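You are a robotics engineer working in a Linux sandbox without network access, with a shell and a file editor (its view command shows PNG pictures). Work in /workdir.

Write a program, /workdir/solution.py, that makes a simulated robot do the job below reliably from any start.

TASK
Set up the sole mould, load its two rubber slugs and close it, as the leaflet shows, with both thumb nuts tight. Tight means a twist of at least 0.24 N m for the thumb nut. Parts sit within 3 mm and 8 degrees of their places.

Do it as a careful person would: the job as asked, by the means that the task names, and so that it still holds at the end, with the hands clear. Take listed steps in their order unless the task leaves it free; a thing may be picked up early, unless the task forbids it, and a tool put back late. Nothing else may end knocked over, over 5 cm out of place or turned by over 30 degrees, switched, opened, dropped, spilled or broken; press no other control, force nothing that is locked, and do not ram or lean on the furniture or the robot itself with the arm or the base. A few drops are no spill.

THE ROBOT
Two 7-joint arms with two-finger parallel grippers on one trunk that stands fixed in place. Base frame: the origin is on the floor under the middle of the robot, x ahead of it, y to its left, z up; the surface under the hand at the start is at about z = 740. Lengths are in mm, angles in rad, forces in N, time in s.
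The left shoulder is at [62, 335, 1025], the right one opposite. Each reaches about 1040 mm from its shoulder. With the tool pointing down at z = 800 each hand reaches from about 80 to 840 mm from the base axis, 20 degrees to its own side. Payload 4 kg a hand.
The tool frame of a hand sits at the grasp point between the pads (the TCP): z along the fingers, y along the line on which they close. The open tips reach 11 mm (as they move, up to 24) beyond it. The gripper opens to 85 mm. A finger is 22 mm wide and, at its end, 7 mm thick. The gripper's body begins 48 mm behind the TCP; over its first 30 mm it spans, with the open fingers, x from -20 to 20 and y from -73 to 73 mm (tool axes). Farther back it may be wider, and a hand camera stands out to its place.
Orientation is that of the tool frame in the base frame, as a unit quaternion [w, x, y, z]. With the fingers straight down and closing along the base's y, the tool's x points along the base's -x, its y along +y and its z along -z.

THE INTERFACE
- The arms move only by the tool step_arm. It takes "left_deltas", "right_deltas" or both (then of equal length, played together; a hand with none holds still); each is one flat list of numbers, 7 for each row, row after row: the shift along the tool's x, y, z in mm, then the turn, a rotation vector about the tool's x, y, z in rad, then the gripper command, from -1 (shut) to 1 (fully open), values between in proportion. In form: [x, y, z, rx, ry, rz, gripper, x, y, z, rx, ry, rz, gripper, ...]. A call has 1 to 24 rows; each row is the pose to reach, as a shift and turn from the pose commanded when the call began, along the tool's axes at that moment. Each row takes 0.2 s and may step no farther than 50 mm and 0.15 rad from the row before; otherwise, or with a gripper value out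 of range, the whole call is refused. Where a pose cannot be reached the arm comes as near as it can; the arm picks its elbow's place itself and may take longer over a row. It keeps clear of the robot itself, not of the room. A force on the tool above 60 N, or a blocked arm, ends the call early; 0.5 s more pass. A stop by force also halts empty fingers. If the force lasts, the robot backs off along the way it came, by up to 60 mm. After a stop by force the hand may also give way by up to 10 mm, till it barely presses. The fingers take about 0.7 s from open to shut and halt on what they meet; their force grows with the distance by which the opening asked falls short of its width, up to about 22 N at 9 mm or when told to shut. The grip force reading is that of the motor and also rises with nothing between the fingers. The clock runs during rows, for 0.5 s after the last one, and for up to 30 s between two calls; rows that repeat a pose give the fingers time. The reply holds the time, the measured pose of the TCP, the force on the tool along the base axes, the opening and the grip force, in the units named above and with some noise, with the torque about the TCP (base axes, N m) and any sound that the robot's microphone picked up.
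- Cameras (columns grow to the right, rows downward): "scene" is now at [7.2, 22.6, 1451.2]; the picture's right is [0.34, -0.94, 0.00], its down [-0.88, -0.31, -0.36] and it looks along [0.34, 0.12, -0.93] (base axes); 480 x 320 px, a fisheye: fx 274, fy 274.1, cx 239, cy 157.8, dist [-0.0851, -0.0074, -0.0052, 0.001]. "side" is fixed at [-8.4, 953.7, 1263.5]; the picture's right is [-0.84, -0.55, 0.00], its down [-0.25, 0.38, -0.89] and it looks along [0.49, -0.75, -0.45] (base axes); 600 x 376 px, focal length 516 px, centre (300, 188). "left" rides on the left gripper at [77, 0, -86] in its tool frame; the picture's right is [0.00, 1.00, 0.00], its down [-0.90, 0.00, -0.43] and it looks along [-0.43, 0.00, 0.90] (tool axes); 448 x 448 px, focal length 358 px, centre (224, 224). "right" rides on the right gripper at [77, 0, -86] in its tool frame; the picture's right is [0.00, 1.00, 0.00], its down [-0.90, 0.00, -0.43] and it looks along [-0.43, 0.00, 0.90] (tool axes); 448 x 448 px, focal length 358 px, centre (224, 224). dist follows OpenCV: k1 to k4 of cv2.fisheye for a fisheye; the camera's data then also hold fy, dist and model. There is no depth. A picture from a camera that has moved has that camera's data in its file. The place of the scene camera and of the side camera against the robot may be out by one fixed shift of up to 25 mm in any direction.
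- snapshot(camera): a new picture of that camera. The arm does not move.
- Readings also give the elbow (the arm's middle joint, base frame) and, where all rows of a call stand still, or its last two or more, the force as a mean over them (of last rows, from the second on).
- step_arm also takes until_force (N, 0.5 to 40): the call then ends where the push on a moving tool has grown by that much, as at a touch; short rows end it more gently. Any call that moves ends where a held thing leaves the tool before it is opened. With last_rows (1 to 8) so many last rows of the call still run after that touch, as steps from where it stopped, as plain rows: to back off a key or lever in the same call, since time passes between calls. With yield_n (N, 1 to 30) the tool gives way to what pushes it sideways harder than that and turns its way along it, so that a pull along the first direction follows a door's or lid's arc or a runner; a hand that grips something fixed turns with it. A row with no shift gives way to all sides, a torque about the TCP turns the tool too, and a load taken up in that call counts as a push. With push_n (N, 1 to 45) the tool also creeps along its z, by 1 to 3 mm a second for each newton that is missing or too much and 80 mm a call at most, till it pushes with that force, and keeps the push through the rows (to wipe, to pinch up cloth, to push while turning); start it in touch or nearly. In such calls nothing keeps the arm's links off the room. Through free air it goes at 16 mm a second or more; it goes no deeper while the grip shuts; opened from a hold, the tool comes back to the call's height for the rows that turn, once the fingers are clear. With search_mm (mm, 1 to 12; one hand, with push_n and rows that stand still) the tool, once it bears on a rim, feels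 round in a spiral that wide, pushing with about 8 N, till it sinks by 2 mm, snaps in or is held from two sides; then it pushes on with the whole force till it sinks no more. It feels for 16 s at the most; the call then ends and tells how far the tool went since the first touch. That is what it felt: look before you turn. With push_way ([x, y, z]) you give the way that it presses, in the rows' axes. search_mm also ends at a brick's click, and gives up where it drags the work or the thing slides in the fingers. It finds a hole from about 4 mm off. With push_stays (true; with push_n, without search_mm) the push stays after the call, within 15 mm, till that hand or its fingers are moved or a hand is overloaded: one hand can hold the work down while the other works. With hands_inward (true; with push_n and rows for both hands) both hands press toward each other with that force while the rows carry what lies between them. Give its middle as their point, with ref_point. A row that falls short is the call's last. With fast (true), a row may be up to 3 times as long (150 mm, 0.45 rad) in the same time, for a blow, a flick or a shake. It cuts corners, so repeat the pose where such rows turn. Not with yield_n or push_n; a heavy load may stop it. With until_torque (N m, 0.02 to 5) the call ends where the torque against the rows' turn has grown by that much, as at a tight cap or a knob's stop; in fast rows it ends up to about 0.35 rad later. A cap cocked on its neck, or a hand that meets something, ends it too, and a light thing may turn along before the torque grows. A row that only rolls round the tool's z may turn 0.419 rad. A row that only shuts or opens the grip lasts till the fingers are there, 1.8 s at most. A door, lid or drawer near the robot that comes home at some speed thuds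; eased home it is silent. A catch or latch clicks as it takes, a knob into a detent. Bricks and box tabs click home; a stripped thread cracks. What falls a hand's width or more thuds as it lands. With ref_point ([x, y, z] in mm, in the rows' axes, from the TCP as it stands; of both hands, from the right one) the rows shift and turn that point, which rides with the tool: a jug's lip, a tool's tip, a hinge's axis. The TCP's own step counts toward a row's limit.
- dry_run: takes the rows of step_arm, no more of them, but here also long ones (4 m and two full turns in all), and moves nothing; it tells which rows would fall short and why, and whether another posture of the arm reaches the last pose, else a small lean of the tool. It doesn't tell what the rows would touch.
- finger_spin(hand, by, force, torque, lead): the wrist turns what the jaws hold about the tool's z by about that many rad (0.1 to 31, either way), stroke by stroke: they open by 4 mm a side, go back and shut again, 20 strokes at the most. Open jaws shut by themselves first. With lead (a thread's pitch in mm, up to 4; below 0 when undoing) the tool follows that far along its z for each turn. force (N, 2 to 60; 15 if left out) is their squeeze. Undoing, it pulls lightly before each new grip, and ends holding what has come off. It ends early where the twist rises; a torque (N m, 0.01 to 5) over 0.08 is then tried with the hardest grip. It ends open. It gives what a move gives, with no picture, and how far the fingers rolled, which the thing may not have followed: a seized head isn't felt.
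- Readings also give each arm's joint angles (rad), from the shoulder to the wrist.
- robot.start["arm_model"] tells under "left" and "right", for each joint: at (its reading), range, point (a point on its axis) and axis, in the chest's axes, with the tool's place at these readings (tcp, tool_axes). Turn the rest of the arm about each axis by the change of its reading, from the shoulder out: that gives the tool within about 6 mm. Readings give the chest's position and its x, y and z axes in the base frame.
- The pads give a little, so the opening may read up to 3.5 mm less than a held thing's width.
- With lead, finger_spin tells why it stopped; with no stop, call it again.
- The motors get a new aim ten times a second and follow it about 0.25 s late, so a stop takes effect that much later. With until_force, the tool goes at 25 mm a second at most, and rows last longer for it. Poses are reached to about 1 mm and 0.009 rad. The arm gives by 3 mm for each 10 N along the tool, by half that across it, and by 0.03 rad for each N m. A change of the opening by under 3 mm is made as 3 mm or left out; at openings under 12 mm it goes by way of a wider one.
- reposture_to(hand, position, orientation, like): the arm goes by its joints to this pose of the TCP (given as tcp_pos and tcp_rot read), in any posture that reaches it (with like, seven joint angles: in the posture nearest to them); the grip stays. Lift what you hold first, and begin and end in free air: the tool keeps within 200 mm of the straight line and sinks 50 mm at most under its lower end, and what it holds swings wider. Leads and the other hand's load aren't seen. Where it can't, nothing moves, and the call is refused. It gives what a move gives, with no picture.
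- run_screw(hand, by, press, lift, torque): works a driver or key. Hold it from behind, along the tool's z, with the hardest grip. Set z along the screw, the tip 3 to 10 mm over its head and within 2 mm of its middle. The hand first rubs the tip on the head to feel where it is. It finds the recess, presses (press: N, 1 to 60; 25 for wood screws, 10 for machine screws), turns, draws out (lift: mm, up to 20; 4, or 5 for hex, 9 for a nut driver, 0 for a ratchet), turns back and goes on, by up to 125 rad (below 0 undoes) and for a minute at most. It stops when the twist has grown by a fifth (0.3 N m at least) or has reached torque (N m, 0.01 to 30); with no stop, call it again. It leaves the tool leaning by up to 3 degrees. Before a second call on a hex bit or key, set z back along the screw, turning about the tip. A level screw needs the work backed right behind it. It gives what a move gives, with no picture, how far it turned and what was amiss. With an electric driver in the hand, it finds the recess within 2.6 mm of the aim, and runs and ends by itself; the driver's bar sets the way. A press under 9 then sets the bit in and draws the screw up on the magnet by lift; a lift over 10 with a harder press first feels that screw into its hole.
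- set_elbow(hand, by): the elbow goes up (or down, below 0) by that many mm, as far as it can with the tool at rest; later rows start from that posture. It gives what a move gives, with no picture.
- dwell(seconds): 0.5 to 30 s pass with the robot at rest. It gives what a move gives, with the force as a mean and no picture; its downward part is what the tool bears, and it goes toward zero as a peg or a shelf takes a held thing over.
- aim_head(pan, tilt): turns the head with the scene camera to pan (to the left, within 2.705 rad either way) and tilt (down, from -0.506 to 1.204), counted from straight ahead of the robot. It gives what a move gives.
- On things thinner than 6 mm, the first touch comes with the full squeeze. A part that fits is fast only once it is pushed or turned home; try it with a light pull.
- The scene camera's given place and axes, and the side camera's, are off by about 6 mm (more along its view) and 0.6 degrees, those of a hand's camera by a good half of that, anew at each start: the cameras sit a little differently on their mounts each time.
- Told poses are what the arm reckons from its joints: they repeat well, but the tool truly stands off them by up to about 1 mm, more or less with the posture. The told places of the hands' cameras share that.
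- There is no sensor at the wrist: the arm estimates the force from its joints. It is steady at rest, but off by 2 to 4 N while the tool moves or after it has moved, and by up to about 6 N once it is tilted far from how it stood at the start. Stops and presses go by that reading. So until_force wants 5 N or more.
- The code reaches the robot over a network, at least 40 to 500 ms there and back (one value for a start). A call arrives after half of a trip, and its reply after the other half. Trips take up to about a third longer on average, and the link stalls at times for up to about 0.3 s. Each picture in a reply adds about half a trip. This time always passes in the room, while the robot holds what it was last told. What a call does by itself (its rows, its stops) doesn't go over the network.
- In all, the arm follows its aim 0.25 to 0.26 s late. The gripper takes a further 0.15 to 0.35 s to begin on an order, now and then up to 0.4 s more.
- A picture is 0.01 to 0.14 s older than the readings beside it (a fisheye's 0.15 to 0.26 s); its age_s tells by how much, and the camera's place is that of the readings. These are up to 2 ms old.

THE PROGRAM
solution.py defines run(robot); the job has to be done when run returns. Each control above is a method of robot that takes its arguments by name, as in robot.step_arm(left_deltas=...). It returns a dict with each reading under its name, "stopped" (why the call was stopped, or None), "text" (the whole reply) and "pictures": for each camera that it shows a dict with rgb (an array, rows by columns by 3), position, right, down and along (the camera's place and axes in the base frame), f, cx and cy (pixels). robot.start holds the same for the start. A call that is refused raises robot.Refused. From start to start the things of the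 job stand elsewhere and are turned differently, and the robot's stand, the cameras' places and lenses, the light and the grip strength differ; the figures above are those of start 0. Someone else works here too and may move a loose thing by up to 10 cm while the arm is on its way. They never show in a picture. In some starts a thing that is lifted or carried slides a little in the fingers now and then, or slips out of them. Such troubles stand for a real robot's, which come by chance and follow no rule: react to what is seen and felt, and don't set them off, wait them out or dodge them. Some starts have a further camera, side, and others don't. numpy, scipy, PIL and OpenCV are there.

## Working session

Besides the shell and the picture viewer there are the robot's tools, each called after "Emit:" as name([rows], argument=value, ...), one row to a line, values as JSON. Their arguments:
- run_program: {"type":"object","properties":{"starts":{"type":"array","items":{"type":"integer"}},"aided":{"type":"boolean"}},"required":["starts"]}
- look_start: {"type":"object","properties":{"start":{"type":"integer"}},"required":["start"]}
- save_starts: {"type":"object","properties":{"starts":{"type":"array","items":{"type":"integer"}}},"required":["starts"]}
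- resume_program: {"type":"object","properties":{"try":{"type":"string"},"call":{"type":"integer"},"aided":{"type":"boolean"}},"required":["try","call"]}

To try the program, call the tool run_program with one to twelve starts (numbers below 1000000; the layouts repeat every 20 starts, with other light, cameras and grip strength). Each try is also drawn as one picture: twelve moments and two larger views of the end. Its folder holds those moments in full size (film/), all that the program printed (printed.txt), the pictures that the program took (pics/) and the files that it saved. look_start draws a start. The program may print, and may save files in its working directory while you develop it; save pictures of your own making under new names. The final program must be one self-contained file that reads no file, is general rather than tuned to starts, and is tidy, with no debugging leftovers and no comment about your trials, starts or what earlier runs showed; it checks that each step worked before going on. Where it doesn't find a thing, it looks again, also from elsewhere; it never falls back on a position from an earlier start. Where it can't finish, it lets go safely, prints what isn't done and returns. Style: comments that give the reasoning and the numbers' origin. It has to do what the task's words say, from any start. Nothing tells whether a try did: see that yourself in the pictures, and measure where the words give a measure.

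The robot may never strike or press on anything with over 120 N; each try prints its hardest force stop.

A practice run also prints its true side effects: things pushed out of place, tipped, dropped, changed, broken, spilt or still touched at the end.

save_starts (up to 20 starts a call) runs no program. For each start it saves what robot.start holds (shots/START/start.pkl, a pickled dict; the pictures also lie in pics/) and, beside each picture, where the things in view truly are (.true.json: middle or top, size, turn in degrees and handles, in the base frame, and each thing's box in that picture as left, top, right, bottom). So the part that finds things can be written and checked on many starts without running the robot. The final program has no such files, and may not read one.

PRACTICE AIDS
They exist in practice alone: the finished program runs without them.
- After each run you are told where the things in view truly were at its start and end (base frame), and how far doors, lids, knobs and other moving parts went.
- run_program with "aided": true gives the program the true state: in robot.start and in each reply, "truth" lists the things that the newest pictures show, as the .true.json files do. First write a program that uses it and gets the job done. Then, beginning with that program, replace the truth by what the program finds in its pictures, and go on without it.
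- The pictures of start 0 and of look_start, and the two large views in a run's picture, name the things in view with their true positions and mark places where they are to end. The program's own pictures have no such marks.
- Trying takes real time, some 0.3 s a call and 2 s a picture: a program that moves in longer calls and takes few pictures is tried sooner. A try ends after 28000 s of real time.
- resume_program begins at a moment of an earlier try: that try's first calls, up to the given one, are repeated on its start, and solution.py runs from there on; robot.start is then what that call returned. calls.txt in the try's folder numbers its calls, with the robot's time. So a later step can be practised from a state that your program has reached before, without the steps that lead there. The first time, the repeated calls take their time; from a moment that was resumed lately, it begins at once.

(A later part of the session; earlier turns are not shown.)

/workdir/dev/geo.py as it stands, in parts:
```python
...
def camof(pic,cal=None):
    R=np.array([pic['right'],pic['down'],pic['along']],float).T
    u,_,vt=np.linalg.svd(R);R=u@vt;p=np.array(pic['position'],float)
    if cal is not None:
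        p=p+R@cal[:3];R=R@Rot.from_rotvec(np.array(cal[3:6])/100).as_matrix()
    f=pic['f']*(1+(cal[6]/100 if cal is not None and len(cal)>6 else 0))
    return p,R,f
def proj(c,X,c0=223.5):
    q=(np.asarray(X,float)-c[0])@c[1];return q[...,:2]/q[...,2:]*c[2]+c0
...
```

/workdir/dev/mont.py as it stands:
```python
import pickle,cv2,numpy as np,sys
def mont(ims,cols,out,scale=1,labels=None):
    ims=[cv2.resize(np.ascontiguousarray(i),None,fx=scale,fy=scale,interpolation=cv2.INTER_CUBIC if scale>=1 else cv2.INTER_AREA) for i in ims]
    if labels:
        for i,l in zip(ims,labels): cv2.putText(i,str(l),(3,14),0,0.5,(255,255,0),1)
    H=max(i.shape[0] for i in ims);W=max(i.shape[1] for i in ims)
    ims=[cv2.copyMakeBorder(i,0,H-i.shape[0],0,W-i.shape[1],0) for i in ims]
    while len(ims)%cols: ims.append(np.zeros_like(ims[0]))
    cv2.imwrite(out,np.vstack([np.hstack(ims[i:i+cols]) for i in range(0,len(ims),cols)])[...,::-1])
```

Emit:
run_program(starts=[0,11,12,13,14,15,16,17,18,19], aided=true)

```text
start 0: the program ran to its end; ended at 34 s after 32 calls; force stops 0; side effects: none; picture: runs/007_start0/film.png
truly, at the start (base frame, mm): guide pin middle [575.0, 26.0, 778.0], turned -90.0 degrees; guide pin middle [575.0, -38.0, 778.0], turned -90.0 degrees; guide pin middle [575.0, -102.0, 778.0], turned -90.0 degrees; guide pin middle [575.0, -166.0, 778.0], turned -90.0 degrees; core pin middle [315.0, 152.0, 752.0], turned 12.0 degrees; core pin middle [442.0, -261.0, 752.0], turned 88.0 degrees; core pin middle [520.0, -102.0, 761.0], turned -90.0 degrees; core pin middle [503.0, -166.0, 761.0], turned 116.0 degrees; heel tread plate middle [447.0, 15.0, 754.0], turned -90.0 degrees; size insert middle [383.0, -36.0, 754.0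], turned 167.0 degrees; toe tread plate middle [448.0, -153.0, 754.0], turned -90.0 degrees; rubber slug middle [325.0, 196.0, 747.0], turned -110.0 degrees; rubber slug middle [356.0, 138.0, 747.0], turned -167.0 degrees; red cavity half middle [328.0, 447.0, 762.0], turned -90.0 degrees; silver cavity half middle [412.0, 496.0, 762.0], turned -89.0 degrees; mould lid middle [525.0, 498.0, 778.0], turned -89.0 degrees
truly, at the end (base frame, mm): guide pin middle [575.0, 26.0, 778.0], turned -90.0 degrees; guide pin middle [575.0, -38.0, 778.0], turned -90.0 degrees; guide pin middle [575.0, -102.0, 778.0], turned -90.0 degrees; guide pin middle [575.0, -166.0, 778.0], turned -90.0 degrees; core pin middle [315.0, 152.0, 752.0], turned 12.0 degrees; core pin middle [442.0, -261.0, 752.0], turned 88.0 degrees; core pin middle [503.0, -166.0, 761.0], turned 116.0 degrees; heel tread plate middle [447.0, 15.0, 754.0], turned -90.0 degrees; size insert middle [383.0, -36.0, 754.0], turned 167.0 degrees; toe tread plate middle [448.0, -153.0, 754.0], turned -90.0 degrees; rubber slug middle [325.0, 196.0, 747.0], turned -110.0 degrees; rubber slug middle [356.0, 138.0, 747.0], turned -167.0 degrees; red cavity half middle [328.0, 447.0, 762.0], turned -90.0 degrees; silver cavity half middle [412.0, 496.0, 762.0], turned -89.0 degrees; mould lid middle [525.0, 498.0, 778.0], turned -89.0 degrees; clamp collar middle [271.0, -58.0, 745.0], turned -71.0 degrees

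start 11: the program ran to its end; ended at 42 s after 32 calls; force stops 0; side effects: none; picture: runs/007_start11/film.png
truly, at the start (base frame, mm): guide pin middle [625.0, -24.0, 778.0], turned -90.0 degrees; guide pin middle [625.0, -88.0, 778.0], turned -90.0 degrees; guide pin middle [625.0, -152.0, 778.0], turned -90.0 degrees; guide pin middle [625.0, -216.0, 778.0], turned -90.0 degrees; core pin middle [356.0, 101.0, 752.0], turned -12.0 degrees; core pin middle [630.0, 138.0, 752.0], turned 46.0 degrees; core pin middle [563.0, -244.0, 761.0], turned 170.0 degrees; core pin middle [570.0, -216.0, 761.0], turned -90.0 degrees; heel tread plate middle [731.0, -190.0, 745.0], turned -96.0 degrees; size insert middle [437.0, -77.0, 754.0], turned -127.0 degrees; toe tread plate middle [479.0, -202.0, 754.0], turned -172.0 degrees; rubber slug middle [420.0, 204.0, 747.0], turned 99.0 degrees; rubber slug middle [343.0, 145.0, 747.0], turned 3.0 degrees; red cavity half middle [363.0, 312.0, 762.0], turned -89.0 degrees; silver cavity half middle [464.0, 454.0, 762.0], turned -89.0 degrees; mould lid middle [629.0, 530.0, 775.0], turned 122.0 degrees
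truly, at the end (base frame, mm): guide pin middle [625.0, -24.0, 778.0], turned -90.0 degrees; guide pin middle [625.0, -88.0, 778.0], turned -90.0 degrees; guide pin middle [625.0, -152.0, 778.0], turned -90.0 degrees; guide pin middle [625.0, -216.0, 778.0], turned -90.0 degrees; core pin middle [356.0, 101.0, 752.0], turned -12.0 degrees; core pin middle [630.0, 138.0, 752.0], turned 46.0 degrees; core pin middle [563.0, -244.0, 761.0], turned 170.0 degrees; core pin middle [570.0, -216.0, 761.0], turned -90.0 degrees; heel tread plate middle [731.0, -190.0, 745.0], turned -96.0 degrees; size insert middle [437.0, -77.0, 754.0], turned -127.0 degrees; toe tread plate middle [479.0, -202.0, 754.0], turned -172.0 degrees; rubber slug middle [420.0, 204.0, 747.0], turned 99.0 degrees; rubber slug middle [343.0, 145.0, 747.0], turned 3.0 degrees; red cavity half middle [363.0, 312.0, 762.0], turned -89.0 degrees; silver cavity half middle [464.0, 454.0, 762.0], turned -89.0 degrees; mould lid middle [629.0, 530.0, 775.0], turned 122.0 degrees
OFF [671. 354. 999.] ['row 4 (row 4: joint 7 at its end (1 is at the shoulder); short by 5.0 mm and 0.017 rad)']
OFF [545. 605. 970.] ['row 4 (row 4: joint 6, 7 at its end (1 is at the shoulder); short by 36.0 mm and 0.052 rad)']
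OFF [ 648.  590. 1002.] ['row 1 (row 1: joint 6, 7 at its end (1 is at the shoulder); short by 25.0 mm and 0.052 rad)']

start 12: the program ran to its end; ended at 30 s after 32 calls; force stops 0; side effects: none; picture: runs/007_start12/film.png
truly, at the start (base frame, mm): guide pin middle [625.0, 76.0, 778.0], turned -90.0 degrees; guide pin middle [625.0, 12.0, 778.0], turned -90.0 degrees; guide pin middle [625.0, -52.0, 778.0], turned -90.0 degrees; guide pin middle [625.0, -116.0, 778.0], turned -90.0 degrees; core pin middle [399.0, 213.0, 752.0], turned -165.0 degrees; core pin middle [772.0, -131.0, 752.0], turned -140.0 degrees; core pin middle [570.0, -52.0, 761.0], turned -90.0 degrees; core pin middle [570.0, -116.0, 761.0], turned -90.0 degrees; heel tread plate middle [362.0, -14.0, 754.0], turned -166.0 degrees; size insert middle [498.0, -17.0, 754.0], turned -90.0 degrees; toe tread plate middle [498.0, -103.0, 754.0], turned -90.0 degrees; rubber slug middle [600.0, -225.0, 747.0], turned 102.0 degrees; rubber slug middle [370.0, 84.0, 756.0], turned -77.0 degrees; red cavity half middle [364.0, 503.0, 762.0], turned -92.0 degrees; silver cavity half middle [470.0, 514.0, 762.0], turned -113.0 degrees; mould lid middle [653.0, 616.0, 772.0], turned -91.0 degrees
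truly, at the end (base frame, mm): guide pin middle [625.0, 76.0, 778.0], turned -90.0 degrees; guide pin middle [625.0, 12.0, 778.0], turned -90.0 degrees; guide pin middle [625.0, -52.0, 778.0], turned -90.0 degrees; guide pin middle [625.0, -116.0, 778.0], turned -90.0 degrees; core pin middle [399.0, 213.0, 752.0], turned -165.0 degrees; core pin middle [772.0, -131.0, 752.0], turned -140.0 degrees; heel tread plate middle [362.0, -14.0, 754.0], turned -166.0 degrees; size insert middle [498.0, -17.0, 754.0], turned -90.0 degrees; toe tread plate middle [498.0, -103.0, 754.0], turned -90.0 degrees; rubber slug middle [600.0, -225.0, 747.0], turned 102.0 degrees; rubber slug middle [370.0, 84.0, 756.0], turned -77.0 degrees; red cavity half middle [364.0, 503.0, 762.0], turned -92.0 degrees; silver cavity half middle [470.0, 514.0, 762.0], turned -113.0 degrees; mould lid middle [653.0, 616.0, 772.0], turned -91.0 degrees; clamp collar middle [510.0, -241.0, 745.0], turned 163.0 degrees; clamp collar middle [361.0, 302.0, 745.0], turned 83.0 degrees

start 13: the program ran to its end; ended at 29 s after 32 calls; force stops 0; side effects: none; picture: runs/007_start13/film.png
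truly, at the start (base frame, mm): guide pin middle [625.0, -124.0, 778.0], turned -90.0 degrees; guide pin middle [625.0, -188.0, 778.0], turned -90.0 degrees; guide pin middle [625.0, -252.0, 778.0], turned -90.0 degrees; guide pin middle [625.0, -316.0, 778.0], turned -90.0 degrees; core pin middle [638.0, 147.0, 752.0], turned -34.0 degrees; core pin middle [386.0, -217.0, 761.0], turned -57.0 degrees; core pin middle [532.0, -324.0, 761.0], turned 72.0 degrees; core pin middle [570.0, -316.0, 761.0], turned -90.0 degrees; heel tread plate middle [502.0, -107.0, 754.0], turned -73.0 degrees; size insert middle [461.0, -208.0, 754.0], turned 147.0 degrees; toe tread plate middle [457.0, -299.0, 754.0], turned 110.0 degrees; rubber slug middle [391.0, -23.0, 747.0], turned -116.0 degrees; rubber slug middle [640.0, -13.0, 747.0], turned -126.0 degrees; red cavity half middle [348.0, 197.0, 761.0], turned -87.0 degrees; silver cavity half middle [477.0, 347.0, 762.0], turned -90.0 degrees; mould lid middle [589.0, 347.0, 778.0], turned -90.0 degrees
truly, at the end (base frame, mm): guide pin middle [625.0, -124.0, 778.0], turned -90.0 degrees; guide pin middle [625.0, -188.0, 778.0], turned -90.0 degrees; guide pin middle [625.0, -252.0, 778.0], turned -90.0 degrees; guide pin middle [625.0, -316.0, 778.0], turned -90.0 degrees; core pin middle [638.0, 147.0, 752.0], turned -34.0 degrees; core pin middle [386.0, -217.0, 761.0], turned -57.0 degrees; core pin middle [532.0, -324.0, 761.0], turned 72.0 degrees; core pin middle [570.0, -316.0, 761.0], turned -90.0 degrees; heel tread plate middle [502.0, -107.0, 754.0], turned -73.0 degrees; size insert middle [461.0, -208.0, 754.0], turned 147.0 degrees; toe tread plate middle [457.0, -299.0, 754.0], turned 110.0 degrees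; rubber slug middle [391.0, -23.0, 747.0], turned -116.0 degrees; rubber slug middle [640.0, -13.0, 747.0], turned -126.0 degrees; red cavity half middle [348.0, 197.0, 761.0], turned -87.0 degrees; silver cavity half middle [477.0, 347.0, 762.0], turned -90.0 degrees; mould lid middle [589.0, 347.0, 778.0], turned -90.0 degrees
OFF [671. 354. 999.] ['row 4 (row 4: joint 7 at its end (1 is at the shoulder); short by 6.0 mm and 0.017 rad)']
OFF [545. 605. 970.] ['row 4 (row 4: joint 6, 7 at its end (1 is at the shoulder); short by 38.0 mm and 0.052 rad)']
OFF [ 648.  590. 1002.] ['row 1 (row 1: joint 6, 7 at its end (1 is at the shoulder); short by 25.0 mm and 0.052 rad)']

start 14: the program ran to its end; ended at 29 s after 32 calls; force stops 0; side effects: none; picture: runs/007_start14/film.png
truly, at the start (base frame, mm): guide pin middle [675.0, -74.0, 778.0], turned -90.0 degrees; guide pin middle [675.0, -138.0, 778.0], turned -90.0 degrees; guide pin middle [675.0, -202.0, 778.0], turned -90.0 degrees; guide pin middle [675.0, -266.0, 778.0], turned -90.0 degrees; core pin middle [707.0, 201.0, 752.0], turned 158.0 degrees; core pin middle [708.0, 59.0, 752.0], turned -67.0 degrees; core pin middle [613.0, -293.0, 761.0], turned 50.0 degrees; core pin middle [620.0, -266.0, 761.0], turned -90.0 degrees; heel tread plate middle [436.0, 34.0, 745.0], turned -97.0 degrees; size insert middle [539.0, -171.0, 754.0], turned -145.0 degrees; toe tread plate middle [548.0, -253.0, 754.0], turned -90.0 degrees; rubber slug middle [440.0, 228.0, 747.0], turned 162.0 degrees; rubber slug middle [713.0, 3.0, 747.0], turned -25.0 degrees; red cavity half middle [429.0, 447.0, 762.0], turned 94.0 degrees; silver cavity half middle [508.0, 410.0, 762.0], turned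 -88.0 degrees; mould lid middle [673.0, 490.0, 775.0], turned 57.0 degrees
truly, at the end (base frame, mm): guide pin middle [675.0, -74.0, 778.0], turned -90.0 degrees; guide pin middle [675.0, -138.0, 778.0], turned -90.0 degrees; guide pin middle [675.0, -202.0, 778.0], turned -90.0 degrees; guide pin middle [675.0, -266.0, 778.0], turned -90.0 degrees; core pin middle [707.0, 201.0, 752.0], turned 158.0 degrees; core pin middle [708.0, 59.0, 752.0], turned -67.0 degrees; core pin middle [613.0, -293.0, 761.0], turned 50.0 degrees; core pin middle [620.0, -266.0, 761.0], turned -90.0 degrees; heel tread plate middle [436.0, 34.0, 745.0], turned -97.0 degrees; size insert middle [539.0, -171.0, 754.0], turned -145.0 degrees; toe tread plate middle [548.0, -253.0, 754.0], turned -90.0 degrees; rubber slug middle [440.0, 228.0, 747.0], turned 162.0 degrees; rubber slug middle [713.0, 3.0, 747.0], turned -25.0 degrees; red cavity half middle [429.0, 447.0, 762.0], turned 94.0 degrees; silver cavity half middle [508.0, 410.0, 762.0], turned -88.0 degrees; mould lid middle [673.0, 490.0, 775.0], turned 57.0 degrees
OFF [671. 354. 999.] ['row 4 (row 4: joint 7 at its end (1 is at the shoulder); short by 5.0 mm and 0.017 rad)']
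OFF [545. 605. 970.] ['row 4 (row 4: joint 6, 7 at its end (1 is at the shoulder); short by 38.0 mm and 0.052 rad)']
OFF [ 648.  590. 1002.] ['row 1 (row 1: joint 6, 7 at its end (1 is at the shoulder); short by 25.0 mm and 0.052 rad)']

start 15: the program ran to its end; ended at 42 s after 32 calls; force stops 0; side effects: none; picture: runs/007_start15/film.png
truly, at the start (base frame, mm): guide pin middle [575.0, -24.0, 778.0], turned -90.0 degrees; guide pin middle [575.0, -88.0, 778.0], turned -90.0 degrees; guide pin middle [575.0, -152.0, 778.0], turned -90.0 degrees; guide pin middle [575.0, -216.0, 778.0], turned -90.0 degrees; core pin middle [287.0, 65.0, 752.0], turned -27.0 degrees; core pin middle [276.0, -128.0, 745.0], turned 92.0 degrees; core pin middle [520.0, -152.0, 761.0], turned -90.0 degrees; core pin middle [520.0, -216.0, 761.0], turned -90.0 degrees; heel tread plate middle [366.0, -333.0, 745.0], turned -146.0 degrees; size insert middle [448.0, -117.0, 754.0], turned -90.0 degrees; toe tread plate middle [448.0, -203.0, 754.0], turned -90.0 degrees; rubber slug middle [321.0, -213.0, 756.0], turned -139.0 degrees; rubber slug middle [335.0, 86.0, 747.0], turned 104.0 degrees; red cavity half middle [339.0, 386.0, 762.0], turned 79.0 degrees; silver cavity half middle [453.0, 450.0, 762.0], turned -88.0 degrees; mould lid middle [556.0, 529.0, 778.0], turned 93.0 degrees
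truly, at the end (base frame, mm): guide pin middle [575.0, -24.0, 778.0], turned -90.0 degrees; guide pin middle [575.0, -88.0, 778.0], turned -90.0 degrees; guide pin middle [575.0, -152.0, 778.0], turned -90.0 degrees; guide pin middle [575.0, -216.0, 778.0], turned -90.0 degrees; core pin middle [287.0, 65.0, 752.0], turned -27.0 degrees; core pin middle [276.0, -128.0, 745.0], turned 92.0 degrees; core pin middle [520.0, -152.0, 761.0], turned -90.0 degrees; core pin middle [520.0, -216.0, 761.0], turned -90.0 degrees; heel tread plate middle [366.0, -333.0, 745.0], turned -146.0 degrees; size insert middle [448.0, -117.0, 754.0], turned -90.0 degrees; toe tread plate middle [448.0, -203.0, 754.0], turned -90.0 degrees; rubber slug middle [321.0, -213.0, 756.0], turned -139.0 degrees; rubber slug middle [335.0, 86.0, 747.0], turned 104.0 degrees; red cavity half middle [339.0, 386.0, 762.0], turned 79.0 degrees; silver cavity half middle [453.0, 450.0, 762.0], turned -88.0 degrees; mould lid middle [556.0, 529.0, 778.0], turned 93.0 degrees
OFF [671. 354. 999.] ['row 4 (row 4: joint 7 at its end (1 is at the shoulder); short by 5.0 mm and 0.017 rad)']
OFF [545. 605. 970.] ['row 4 (row 4: joint 6, 7 at its end (1 is at the shoulder); short by 37.0 mm and 0.052 rad)']
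OFF [ 648.  590. 1002.] ['row 1 (row 1: joint 6, 7 at its end (1 is at the shoulder); short by 25.0 mm and 0.052 rad)']

start 16: the program ran to its end; ended at 44 s after 32 calls; force stops 0; side effects: none; picture: runs/007_start16/film.png
truly, at the start (base frame, mm): guide pin middle [575.0, 26.0, 778.0], turned -90.0 degrees; guide pin middle [575.0, -38.0, 778.0], turned -90.0 degrees; guide pin middle [575.0, -102.0, 778.0], turned -90.0 degrees; guide pin middle [575.0, -166.0, 778.0], turned -90.0 degrees; core pin middle [298.0, 256.0, 752.0], turned -137.0 degrees; core pin middle [711.0, -157.0, 752.0], turned 128.0 degrees; core pin middle [520.0, -102.0, 761.0], turned -90.0 degrees; core pin middle [520.0, -166.0, 761.0], turned -90.0 degrees; heel tread plate middle [319.0, -5.0, 754.0], turned 71.0 degrees; size insert middle [413.0, -62.0, 754.0], turned 55.0 degrees; toe tread plate middle [448.0, -153.0, 754.0], turned -90.0 degrees; rubber slug middle [358.0, 89.0, 747.0], turned 69.0 degrees; rubber slug middle [465.0, -263.0, 747.0], turned -146.0 degrees; red cavity half middle [340.0, 510.0, 762.0], turned -90.0 degrees; silver cavity half middle [425.0, 510.0, 762.0], turned -90.0 degrees; mould lid middle [538.0, 510.0, 778.0], turned -90.0 degrees
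truly, at the end (base frame, mm): guide pin middle [575.0, 26.0, 778.0], turned -90.0 degrees; guide pin middle [575.0, -38.0, 778.0], turned -90.0 degrees; guide pin middle [575.0, -102.0, 778.0], turned -90.0 degrees; guide pin middle [575.0, -166.0, 778.0], turned -90.0 degrees; core pin middle [298.0, 256.0, 752.0], turned -137.0 degrees; core pin middle [520.0, -166.0, 761.0], turned -90.0 degrees; heel tread plate middle [319.0, -5.0, 754.0], turned 71.0 degrees; size insert middle [413.0, -62.0, 754.0], turned 55.0 degrees; toe tread plate middle [448.0, -153.0, 754.0], turned -90.0 degrees; rubber slug middle [358.0, 89.0, 747.0], turned 69.0 degrees; rubber slug middle [465.0, -263.0, 747.0], turned -146.0 degrees; red cavity half middle [340.0, 510.0, 762.0], turned -90.0 degrees; silver cavity half middle [425.0, 510.0, 762.0], turned -90.0 degrees; mould lid middle [538.0, 510.0, 778.0], turned -90.0 degrees; clamp collar middle [658.0, -186.0, 745.0], turned -153.0 degrees; clamp collar middle [295.0, -86.0, 751.0], turned -158.0 degrees
OFF [671. 354. 999.] ['row 4 (row 4: joint 7 at its end (1 is at the shoulder); short by 6.0 mm and 0.017 rad)']
OFF [545. 605. 970.] ['row 4 (row 4: joint 6, 7 at its end (1 is at the shoulder); short by 37.0 mm and 0.052 rad)']
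OFF [ 648.  590. 1002.] ['row 1 (row 1: joint 6, 7 at its end (1 is at the shoulder); short by 25.0 mm and 0.052 rad)']

start 17: the program ran to its end; ended at 39 s after 32 calls; force stops 0; side effects: none; picture: runs/007_start17/film.png
truly, at the start (base frame, mm): guide pin middle [575.0, 76.0, 778.0], turned -90.0 degrees; guide pin middle [575.0, 12.0, 778.0], turned -90.0 degrees; guide pin middle [575.0, -52.0, 778.0], turned -90.0 degrees; guide pin middle [575.0, -116.0, 778.0], turned -90.0 degrees; core pin middle [357.0, 111.0, 761.0], turned -157.0 degrees; core pin middle [509.0, 112.0, 761.0], turned 108.0 degrees; core pin middle [540.0, -90.0, 761.0], turned 158.0 degrees; core pin middle [520.0, -116.0, 761.0], turned -90.0 degrees; heel tread plate middle [320.0, 231.0, 745.0], turned 42.0 degrees; size insert middle [448.0, -17.0, 754.0], turned -90.0 degrees; toe tread plate middle [457.0, -101.0, 754.0], turned -116.0 degrees; rubber slug middle [393.0, 199.0, 747.0], turned -74.0 degrees; rubber slug middle [604.0, 175.0, 747.0], turned -23.0 degrees; red cavity half middle [356.0, 418.0, 762.0], turned -76.0 degrees; silver cavity half middle [446.0, 551.0, 762.0], turned -89.0 degrees; mould lid middle [623.0, 583.0, 775.0], turned 177.0 degrees
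truly, at the end (base frame, mm): guide pin middle [575.0, 76.0, 778.0], turned -90.0 degrees; guide pin middle [575.0, 12.0, 778.0], turned -90.0 degrees; guide pin middle [575.0, -52.0, 778.0], turned -90.0 degrees; guide pin middle [575.0, -116.0, 778.0], turned -90.0 degrees; core pin middle [357.0, 111.0, 761.0], turned -157.0 degrees; core pin middle [509.0, 112.0, 761.0], turned 108.0 degrees; core pin middle [540.0, -90.0, 761.0], turned 158.0 degrees; core pin middle [520.0, -116.0, 761.0], turned -90.0 degrees; heel tread plate middle [320.0, 231.0, 745.0], turned 42.0 degrees; size insert middle [448.0, -17.0, 754.0], turned -90.0 degrees; toe tread plate middle [457.0, -101.0, 754.0], turned -116.0 degrees; rubber slug middle [393.0, 199.0, 747.0], turned -74.0 degrees; rubber slug middle [604.0, 175.0, 747.0], turned -23.0 degrees; red cavity half middle [356.0, 418.0, 762.0], turned -76.0 degrees; silver cavity half middle [446.0, 551.0, 762.0], turned -89.0 degrees; mould lid middle [623.0, 583.0, 775.0], turned 177.0 degrees

start 18: the program ran to its end; ended at 46 s after 32 calls; force stops 0; side effects: none; picture: runs/007_start18/film.png
truly, at the start (base frame, mm): guide pin middle [525.0, 26.0, 778.0], turned -90.0 degrees; guide pin middle [525.0, -38.0, 778.0], turned -90.0 degrees; guide pin middle [525.0, -102.0, 778.0], turned -90.0 degrees; guide pin middle [525.0, -166.0, 778.0], turned -90.0 degrees; core pin middle [293.0, 292.0, 752.0], turned 138.0 degrees; core pin middle [672.0, -245.0, 752.0], turned 91.0 degrees; core pin middle [470.0, -102.0, 761.0], turned -90.0 degrees; core pin middle [470.0, -166.0, 761.0], turned -90.0 degrees; heel tread plate middle [407.0, -278.0, 745.0], turned 140.0 degrees;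 size insert middle [354.0, -48.0, 754.0], turned -8.0 degrees; toe tread plate middle [398.0, -153.0, 754.0], turned -90.0 degrees; rubber slug middle [541.0, -220.0, 753.0], turned 173.0 degrees; rubber slug middle [426.0, 2.0, 756.0], turned 108.0 degrees; red cavity half middle [268.0, 559.0, 762.0], turned 95.0 degrees; silver cavity half middle [369.0, 495.0, 762.0], turned 95.0 degrees; mould lid middle [494.0, 532.0, 778.0], turned -98.0 degrees
truly, at the end (base frame, mm): guide pin middle [525.0, 26.0, 778.0], turned -90.0 degrees; guide pin middle [525.0, -38.0, 778.0], turned -90.0 degrees; guide pin middle [525.0, -102.0, 778.0], turned -90.0 degrees; guide pin middle [525.0, -166.0, 778.0], turned -90.0 degrees; core pin middle [293.0, 292.0, 752.0], turned 138.0 degrees; core pin middle [470.0, -102.0, 761.0], turned -90.0 degrees; heel tread plate middle [407.0, -278.0, 745.0], turned 140.0 degrees; size insert middle [354.0, -48.0, 754.0], turned -8.0 degrees; toe tread plate middle [398.0, -153.0, 754.0], turned -90.0 degrees; rubber slug middle [541.0, -220.0, 753.0], turned 173.0 degrees; rubber slug middle [426.0, 2.0, 756.0], turned 108.0 degrees; red cavity half middle [268.0, 559.0, 762.0], turned 95.0 degrees; silver cavity half middle [369.0, 495.0, 762.0], turned 95.0 degrees; mould lid middle [494.0, 532.0, 778.0], turned -98.0 degrees; clamp collar middle [325.0, -102.0, 754.0], turned -90.0 degrees; clamp collar middle [291.0, -187.0, 754.0], turned 126.0 degrees
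OFF [671. 354. 999.] ['row 4 (row 4: joint 7 at its end (1 is at the shoulder); short by 5.0 mm and 0.017 rad)']
OFF [545. 605. 970.] ['row 4 (row 4: joint 6, 7 at its end (1 is at the shoulder); short by 35.0 mm and 0.052 rad)']
OFF [ 648.  590. 1002.] ['row 1 (row 1: joint 6, 7 at its end (1 is at the shoulder); short by 35.0 mm and 0.087 rad)']

start 19: the program ran to its end; ended at 29 s after 32 calls; force stops 0; side effects: none; picture: runs/007_start19/film.png
truly, at the start (base frame, mm): guide pin middle [575.0, 26.0, 778.0], turned -90.0 degrees; guide pin middle [575.0, -38.0, 778.0], turned -90.0 degrees; guide pin middle [575.0, -102.0, 778.0], turned -90.0 degrees; guide pin middle [575.0, -166.0, 778.0], turned -90.0 degrees; core pin middle [361.0, -229.0, 752.0], turned -84.0 degrees; core pin middle [378.0, 190.0, 752.0], turned -56.0 degrees; core pin middle [520.0, -102.0, 761.0], turned -90.0 degrees; core pin middle [520.0, -166.0, 761.0], turned -90.0 degrees; heel tread plate middle [765.0, -77.0, 745.0], turned 172.0 degrees; size insert middle [448.0, -67.0, 754.0], turned -90.0 degrees; toe tread plate middle [448.0, -153.0, 754.0], turned -90.0 degrees; rubber slug middle [307.0, 225.0, 747.0], turned -6.0 degrees; rubber slug middle [531.0, -267.0, 747.0], turned 164.0 degrees; red cavity half middle [330.0, 576.0, 762.0], turned -71.0 degrees; silver cavity half middle [440.0, 506.0, 762.0], turned -85.0 degrees; mould lid middle [552.0, 515.0, 778.0], turned -85.0 degrees
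truly, at the end (base frame, mm): guide pin middle [575.0, 26.0, 778.0], turned -90.0 degrees; guide pin middle [575.0, -38.0, 778.0], turned -90.0 degrees; guide pin middle [575.0, -102.0, 778.0], turned -90.0 degrees; guide pin middle [575.0, -166.0, 778.0], turned -90.0 degrees; core pin middle [361.0, -229.0, 752.0], turned -84.0 degrees; core pin middle [378.0, 190.0, 752.0], turned -56.0 degrees; core pin middle [520.0, -102.0, 761.0], turned -90.0 degrees; core pin middle [520.0, -166.0, 761.0], turned -90.0 degrees; heel tread plate middle [765.0, -77.0, 745.0], turned 172.0 degrees; size insert middle [448.0, -67.0, 754.0], turned -90.0 degrees; toe tread plate middle [448.0, -153.0, 754.0], turned -90.0 degrees; rubber slug middle [307.0, 225.0, 747.0], turned -6.0 degrees; rubber slug middle [531.0, -267.0, 747.0], turned 164.0 degrees; red cavity half middle [330.0, 576.0, 762.0], turned -71.0 degrees; silver cavity half middle [440.0, 506.0, 762.0], turned -85.0 degrees; mould lid middle [552.0, 515.0, 778.0], turned -85.0 degrees
OFF [671. 354. 999.] ['row 4 (row 4: joint 7 at its end (1 is at the shoulder); short by 5.0 mm and 0.017 rad)']
OFF [545. 605. 970.] ['row 4 (row 4: joint 6, 7 at its end (1 is at the shoulder); short by 38.0 mm and 0.052 rad)']
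OFF [ 648.  590. 1002.] ['row 1 (row 1: joint 6, 7 at its end (1 is at the shoulder); short by 25.0 mm and 0.052 rad)']
```

```bash
cd /workdir
cd dev; cat > mos.py <<'E'
from geo import *
import glob
def load(s): return pickle.load(open(glob.glob(f'/workdir/runs/00[67]_start{s}/shots.pkl')[0],'rb'))
FM=np.ones((448,448),np.uint8)
cv2.fillPoly(FM,[np.array([[0,330],[55,275],[108,272],[110,330],[70,448],[0,448]]),np.array([[448,330],[393,275],[340,272],[338,330],[378,448],[448,448]])],0)
def mosaic(S,sc=0.7,z=750):
    xs=np.arange(860,170,-1/sc);ys=np.arange(780,-480,-1/sc)
    X=np.stack(list(np.meshgrid(xs,ys,indexing='ij'))+[np.full((len(xs),len(ys)),z)],-1)
    out=np.zeros(X.shape[:2]+(3,),np.uint8);best=np.full(X.shape[:2],1e9)
    for s in S:
        c=camof(s[1]);uv=proj(c,X).astype(np.float32)
        im=cv2.remap(s[1]['rgb'],uv[...,0],uv[...,1],cv2.INTER_LINEAR);m=cv2.remap(FM,uv[...,0],uv[...,1],cv2.INTER_NEAREST)>0
        d=np.linalg.norm(X[...,:2]-c[0][:2],axis=-1);k=m&(d<best)&(((X-c[0])@c[1][:,2])>0);out[k]=im[k];best[k]=d[k]
    return out
if __name__=='__main__':
    L=list(map(int,sys.argv[1:]))
    mont([mosaic(load(s)) for s in L],2,'/workdir/pics/a.png',1,L)
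E
python3 mos.py 1 6 7 9 14 19
```

```text
(no output)
```

View /workdir/pics/a.png

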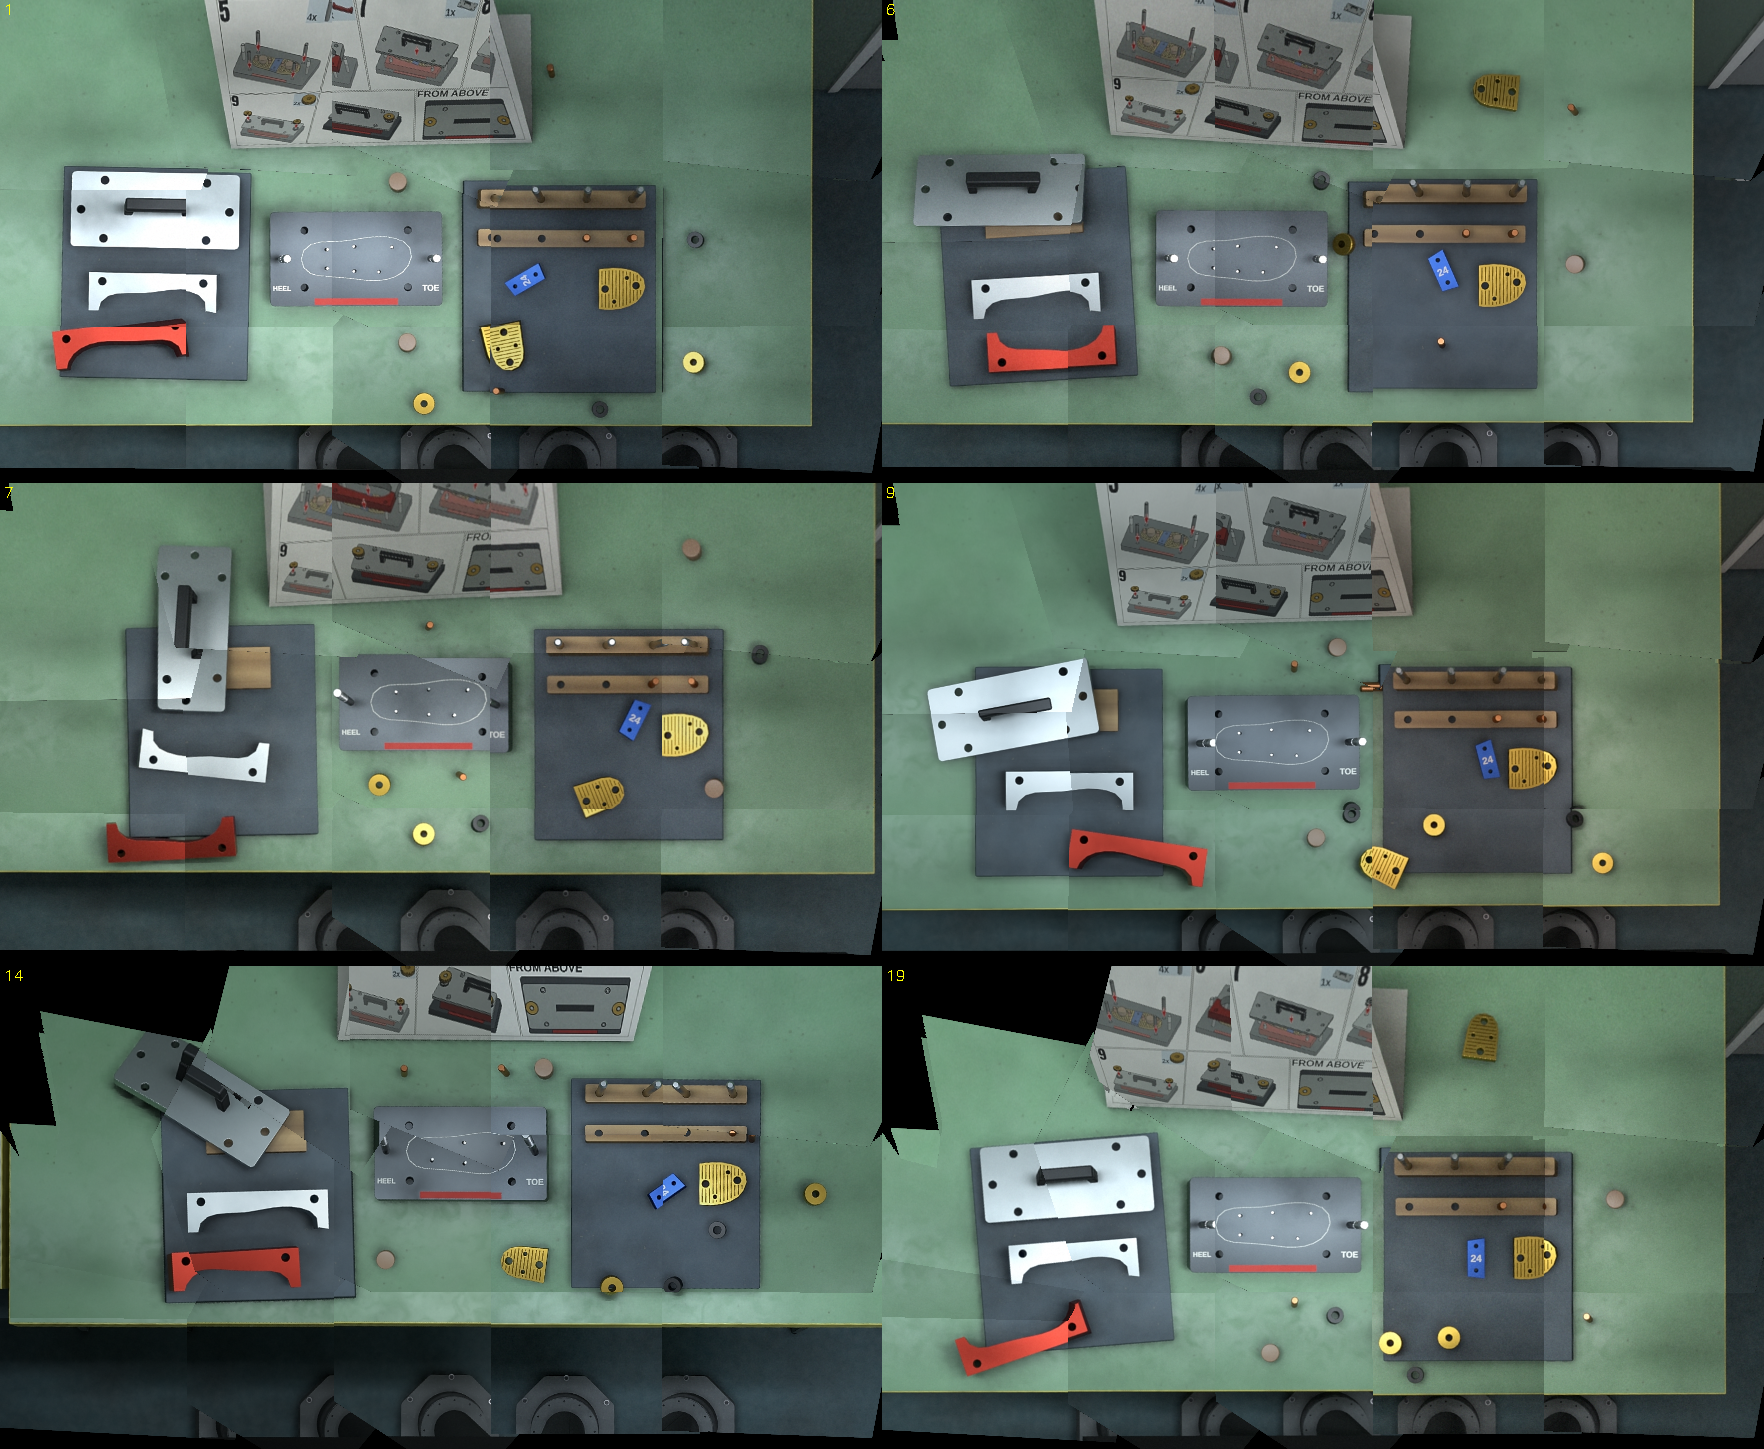

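```bash
cd /workdir/dev; python3 - <<'E'
from mos import *
L=[0,2,3,4,5,8,10,11,12,13,15,16,17,18]
mont([mosaic(load(s),0.52)[20:] for s in L],3,'/workdir/pics/a.png',1,L)
E
```

```text
(no output)
```

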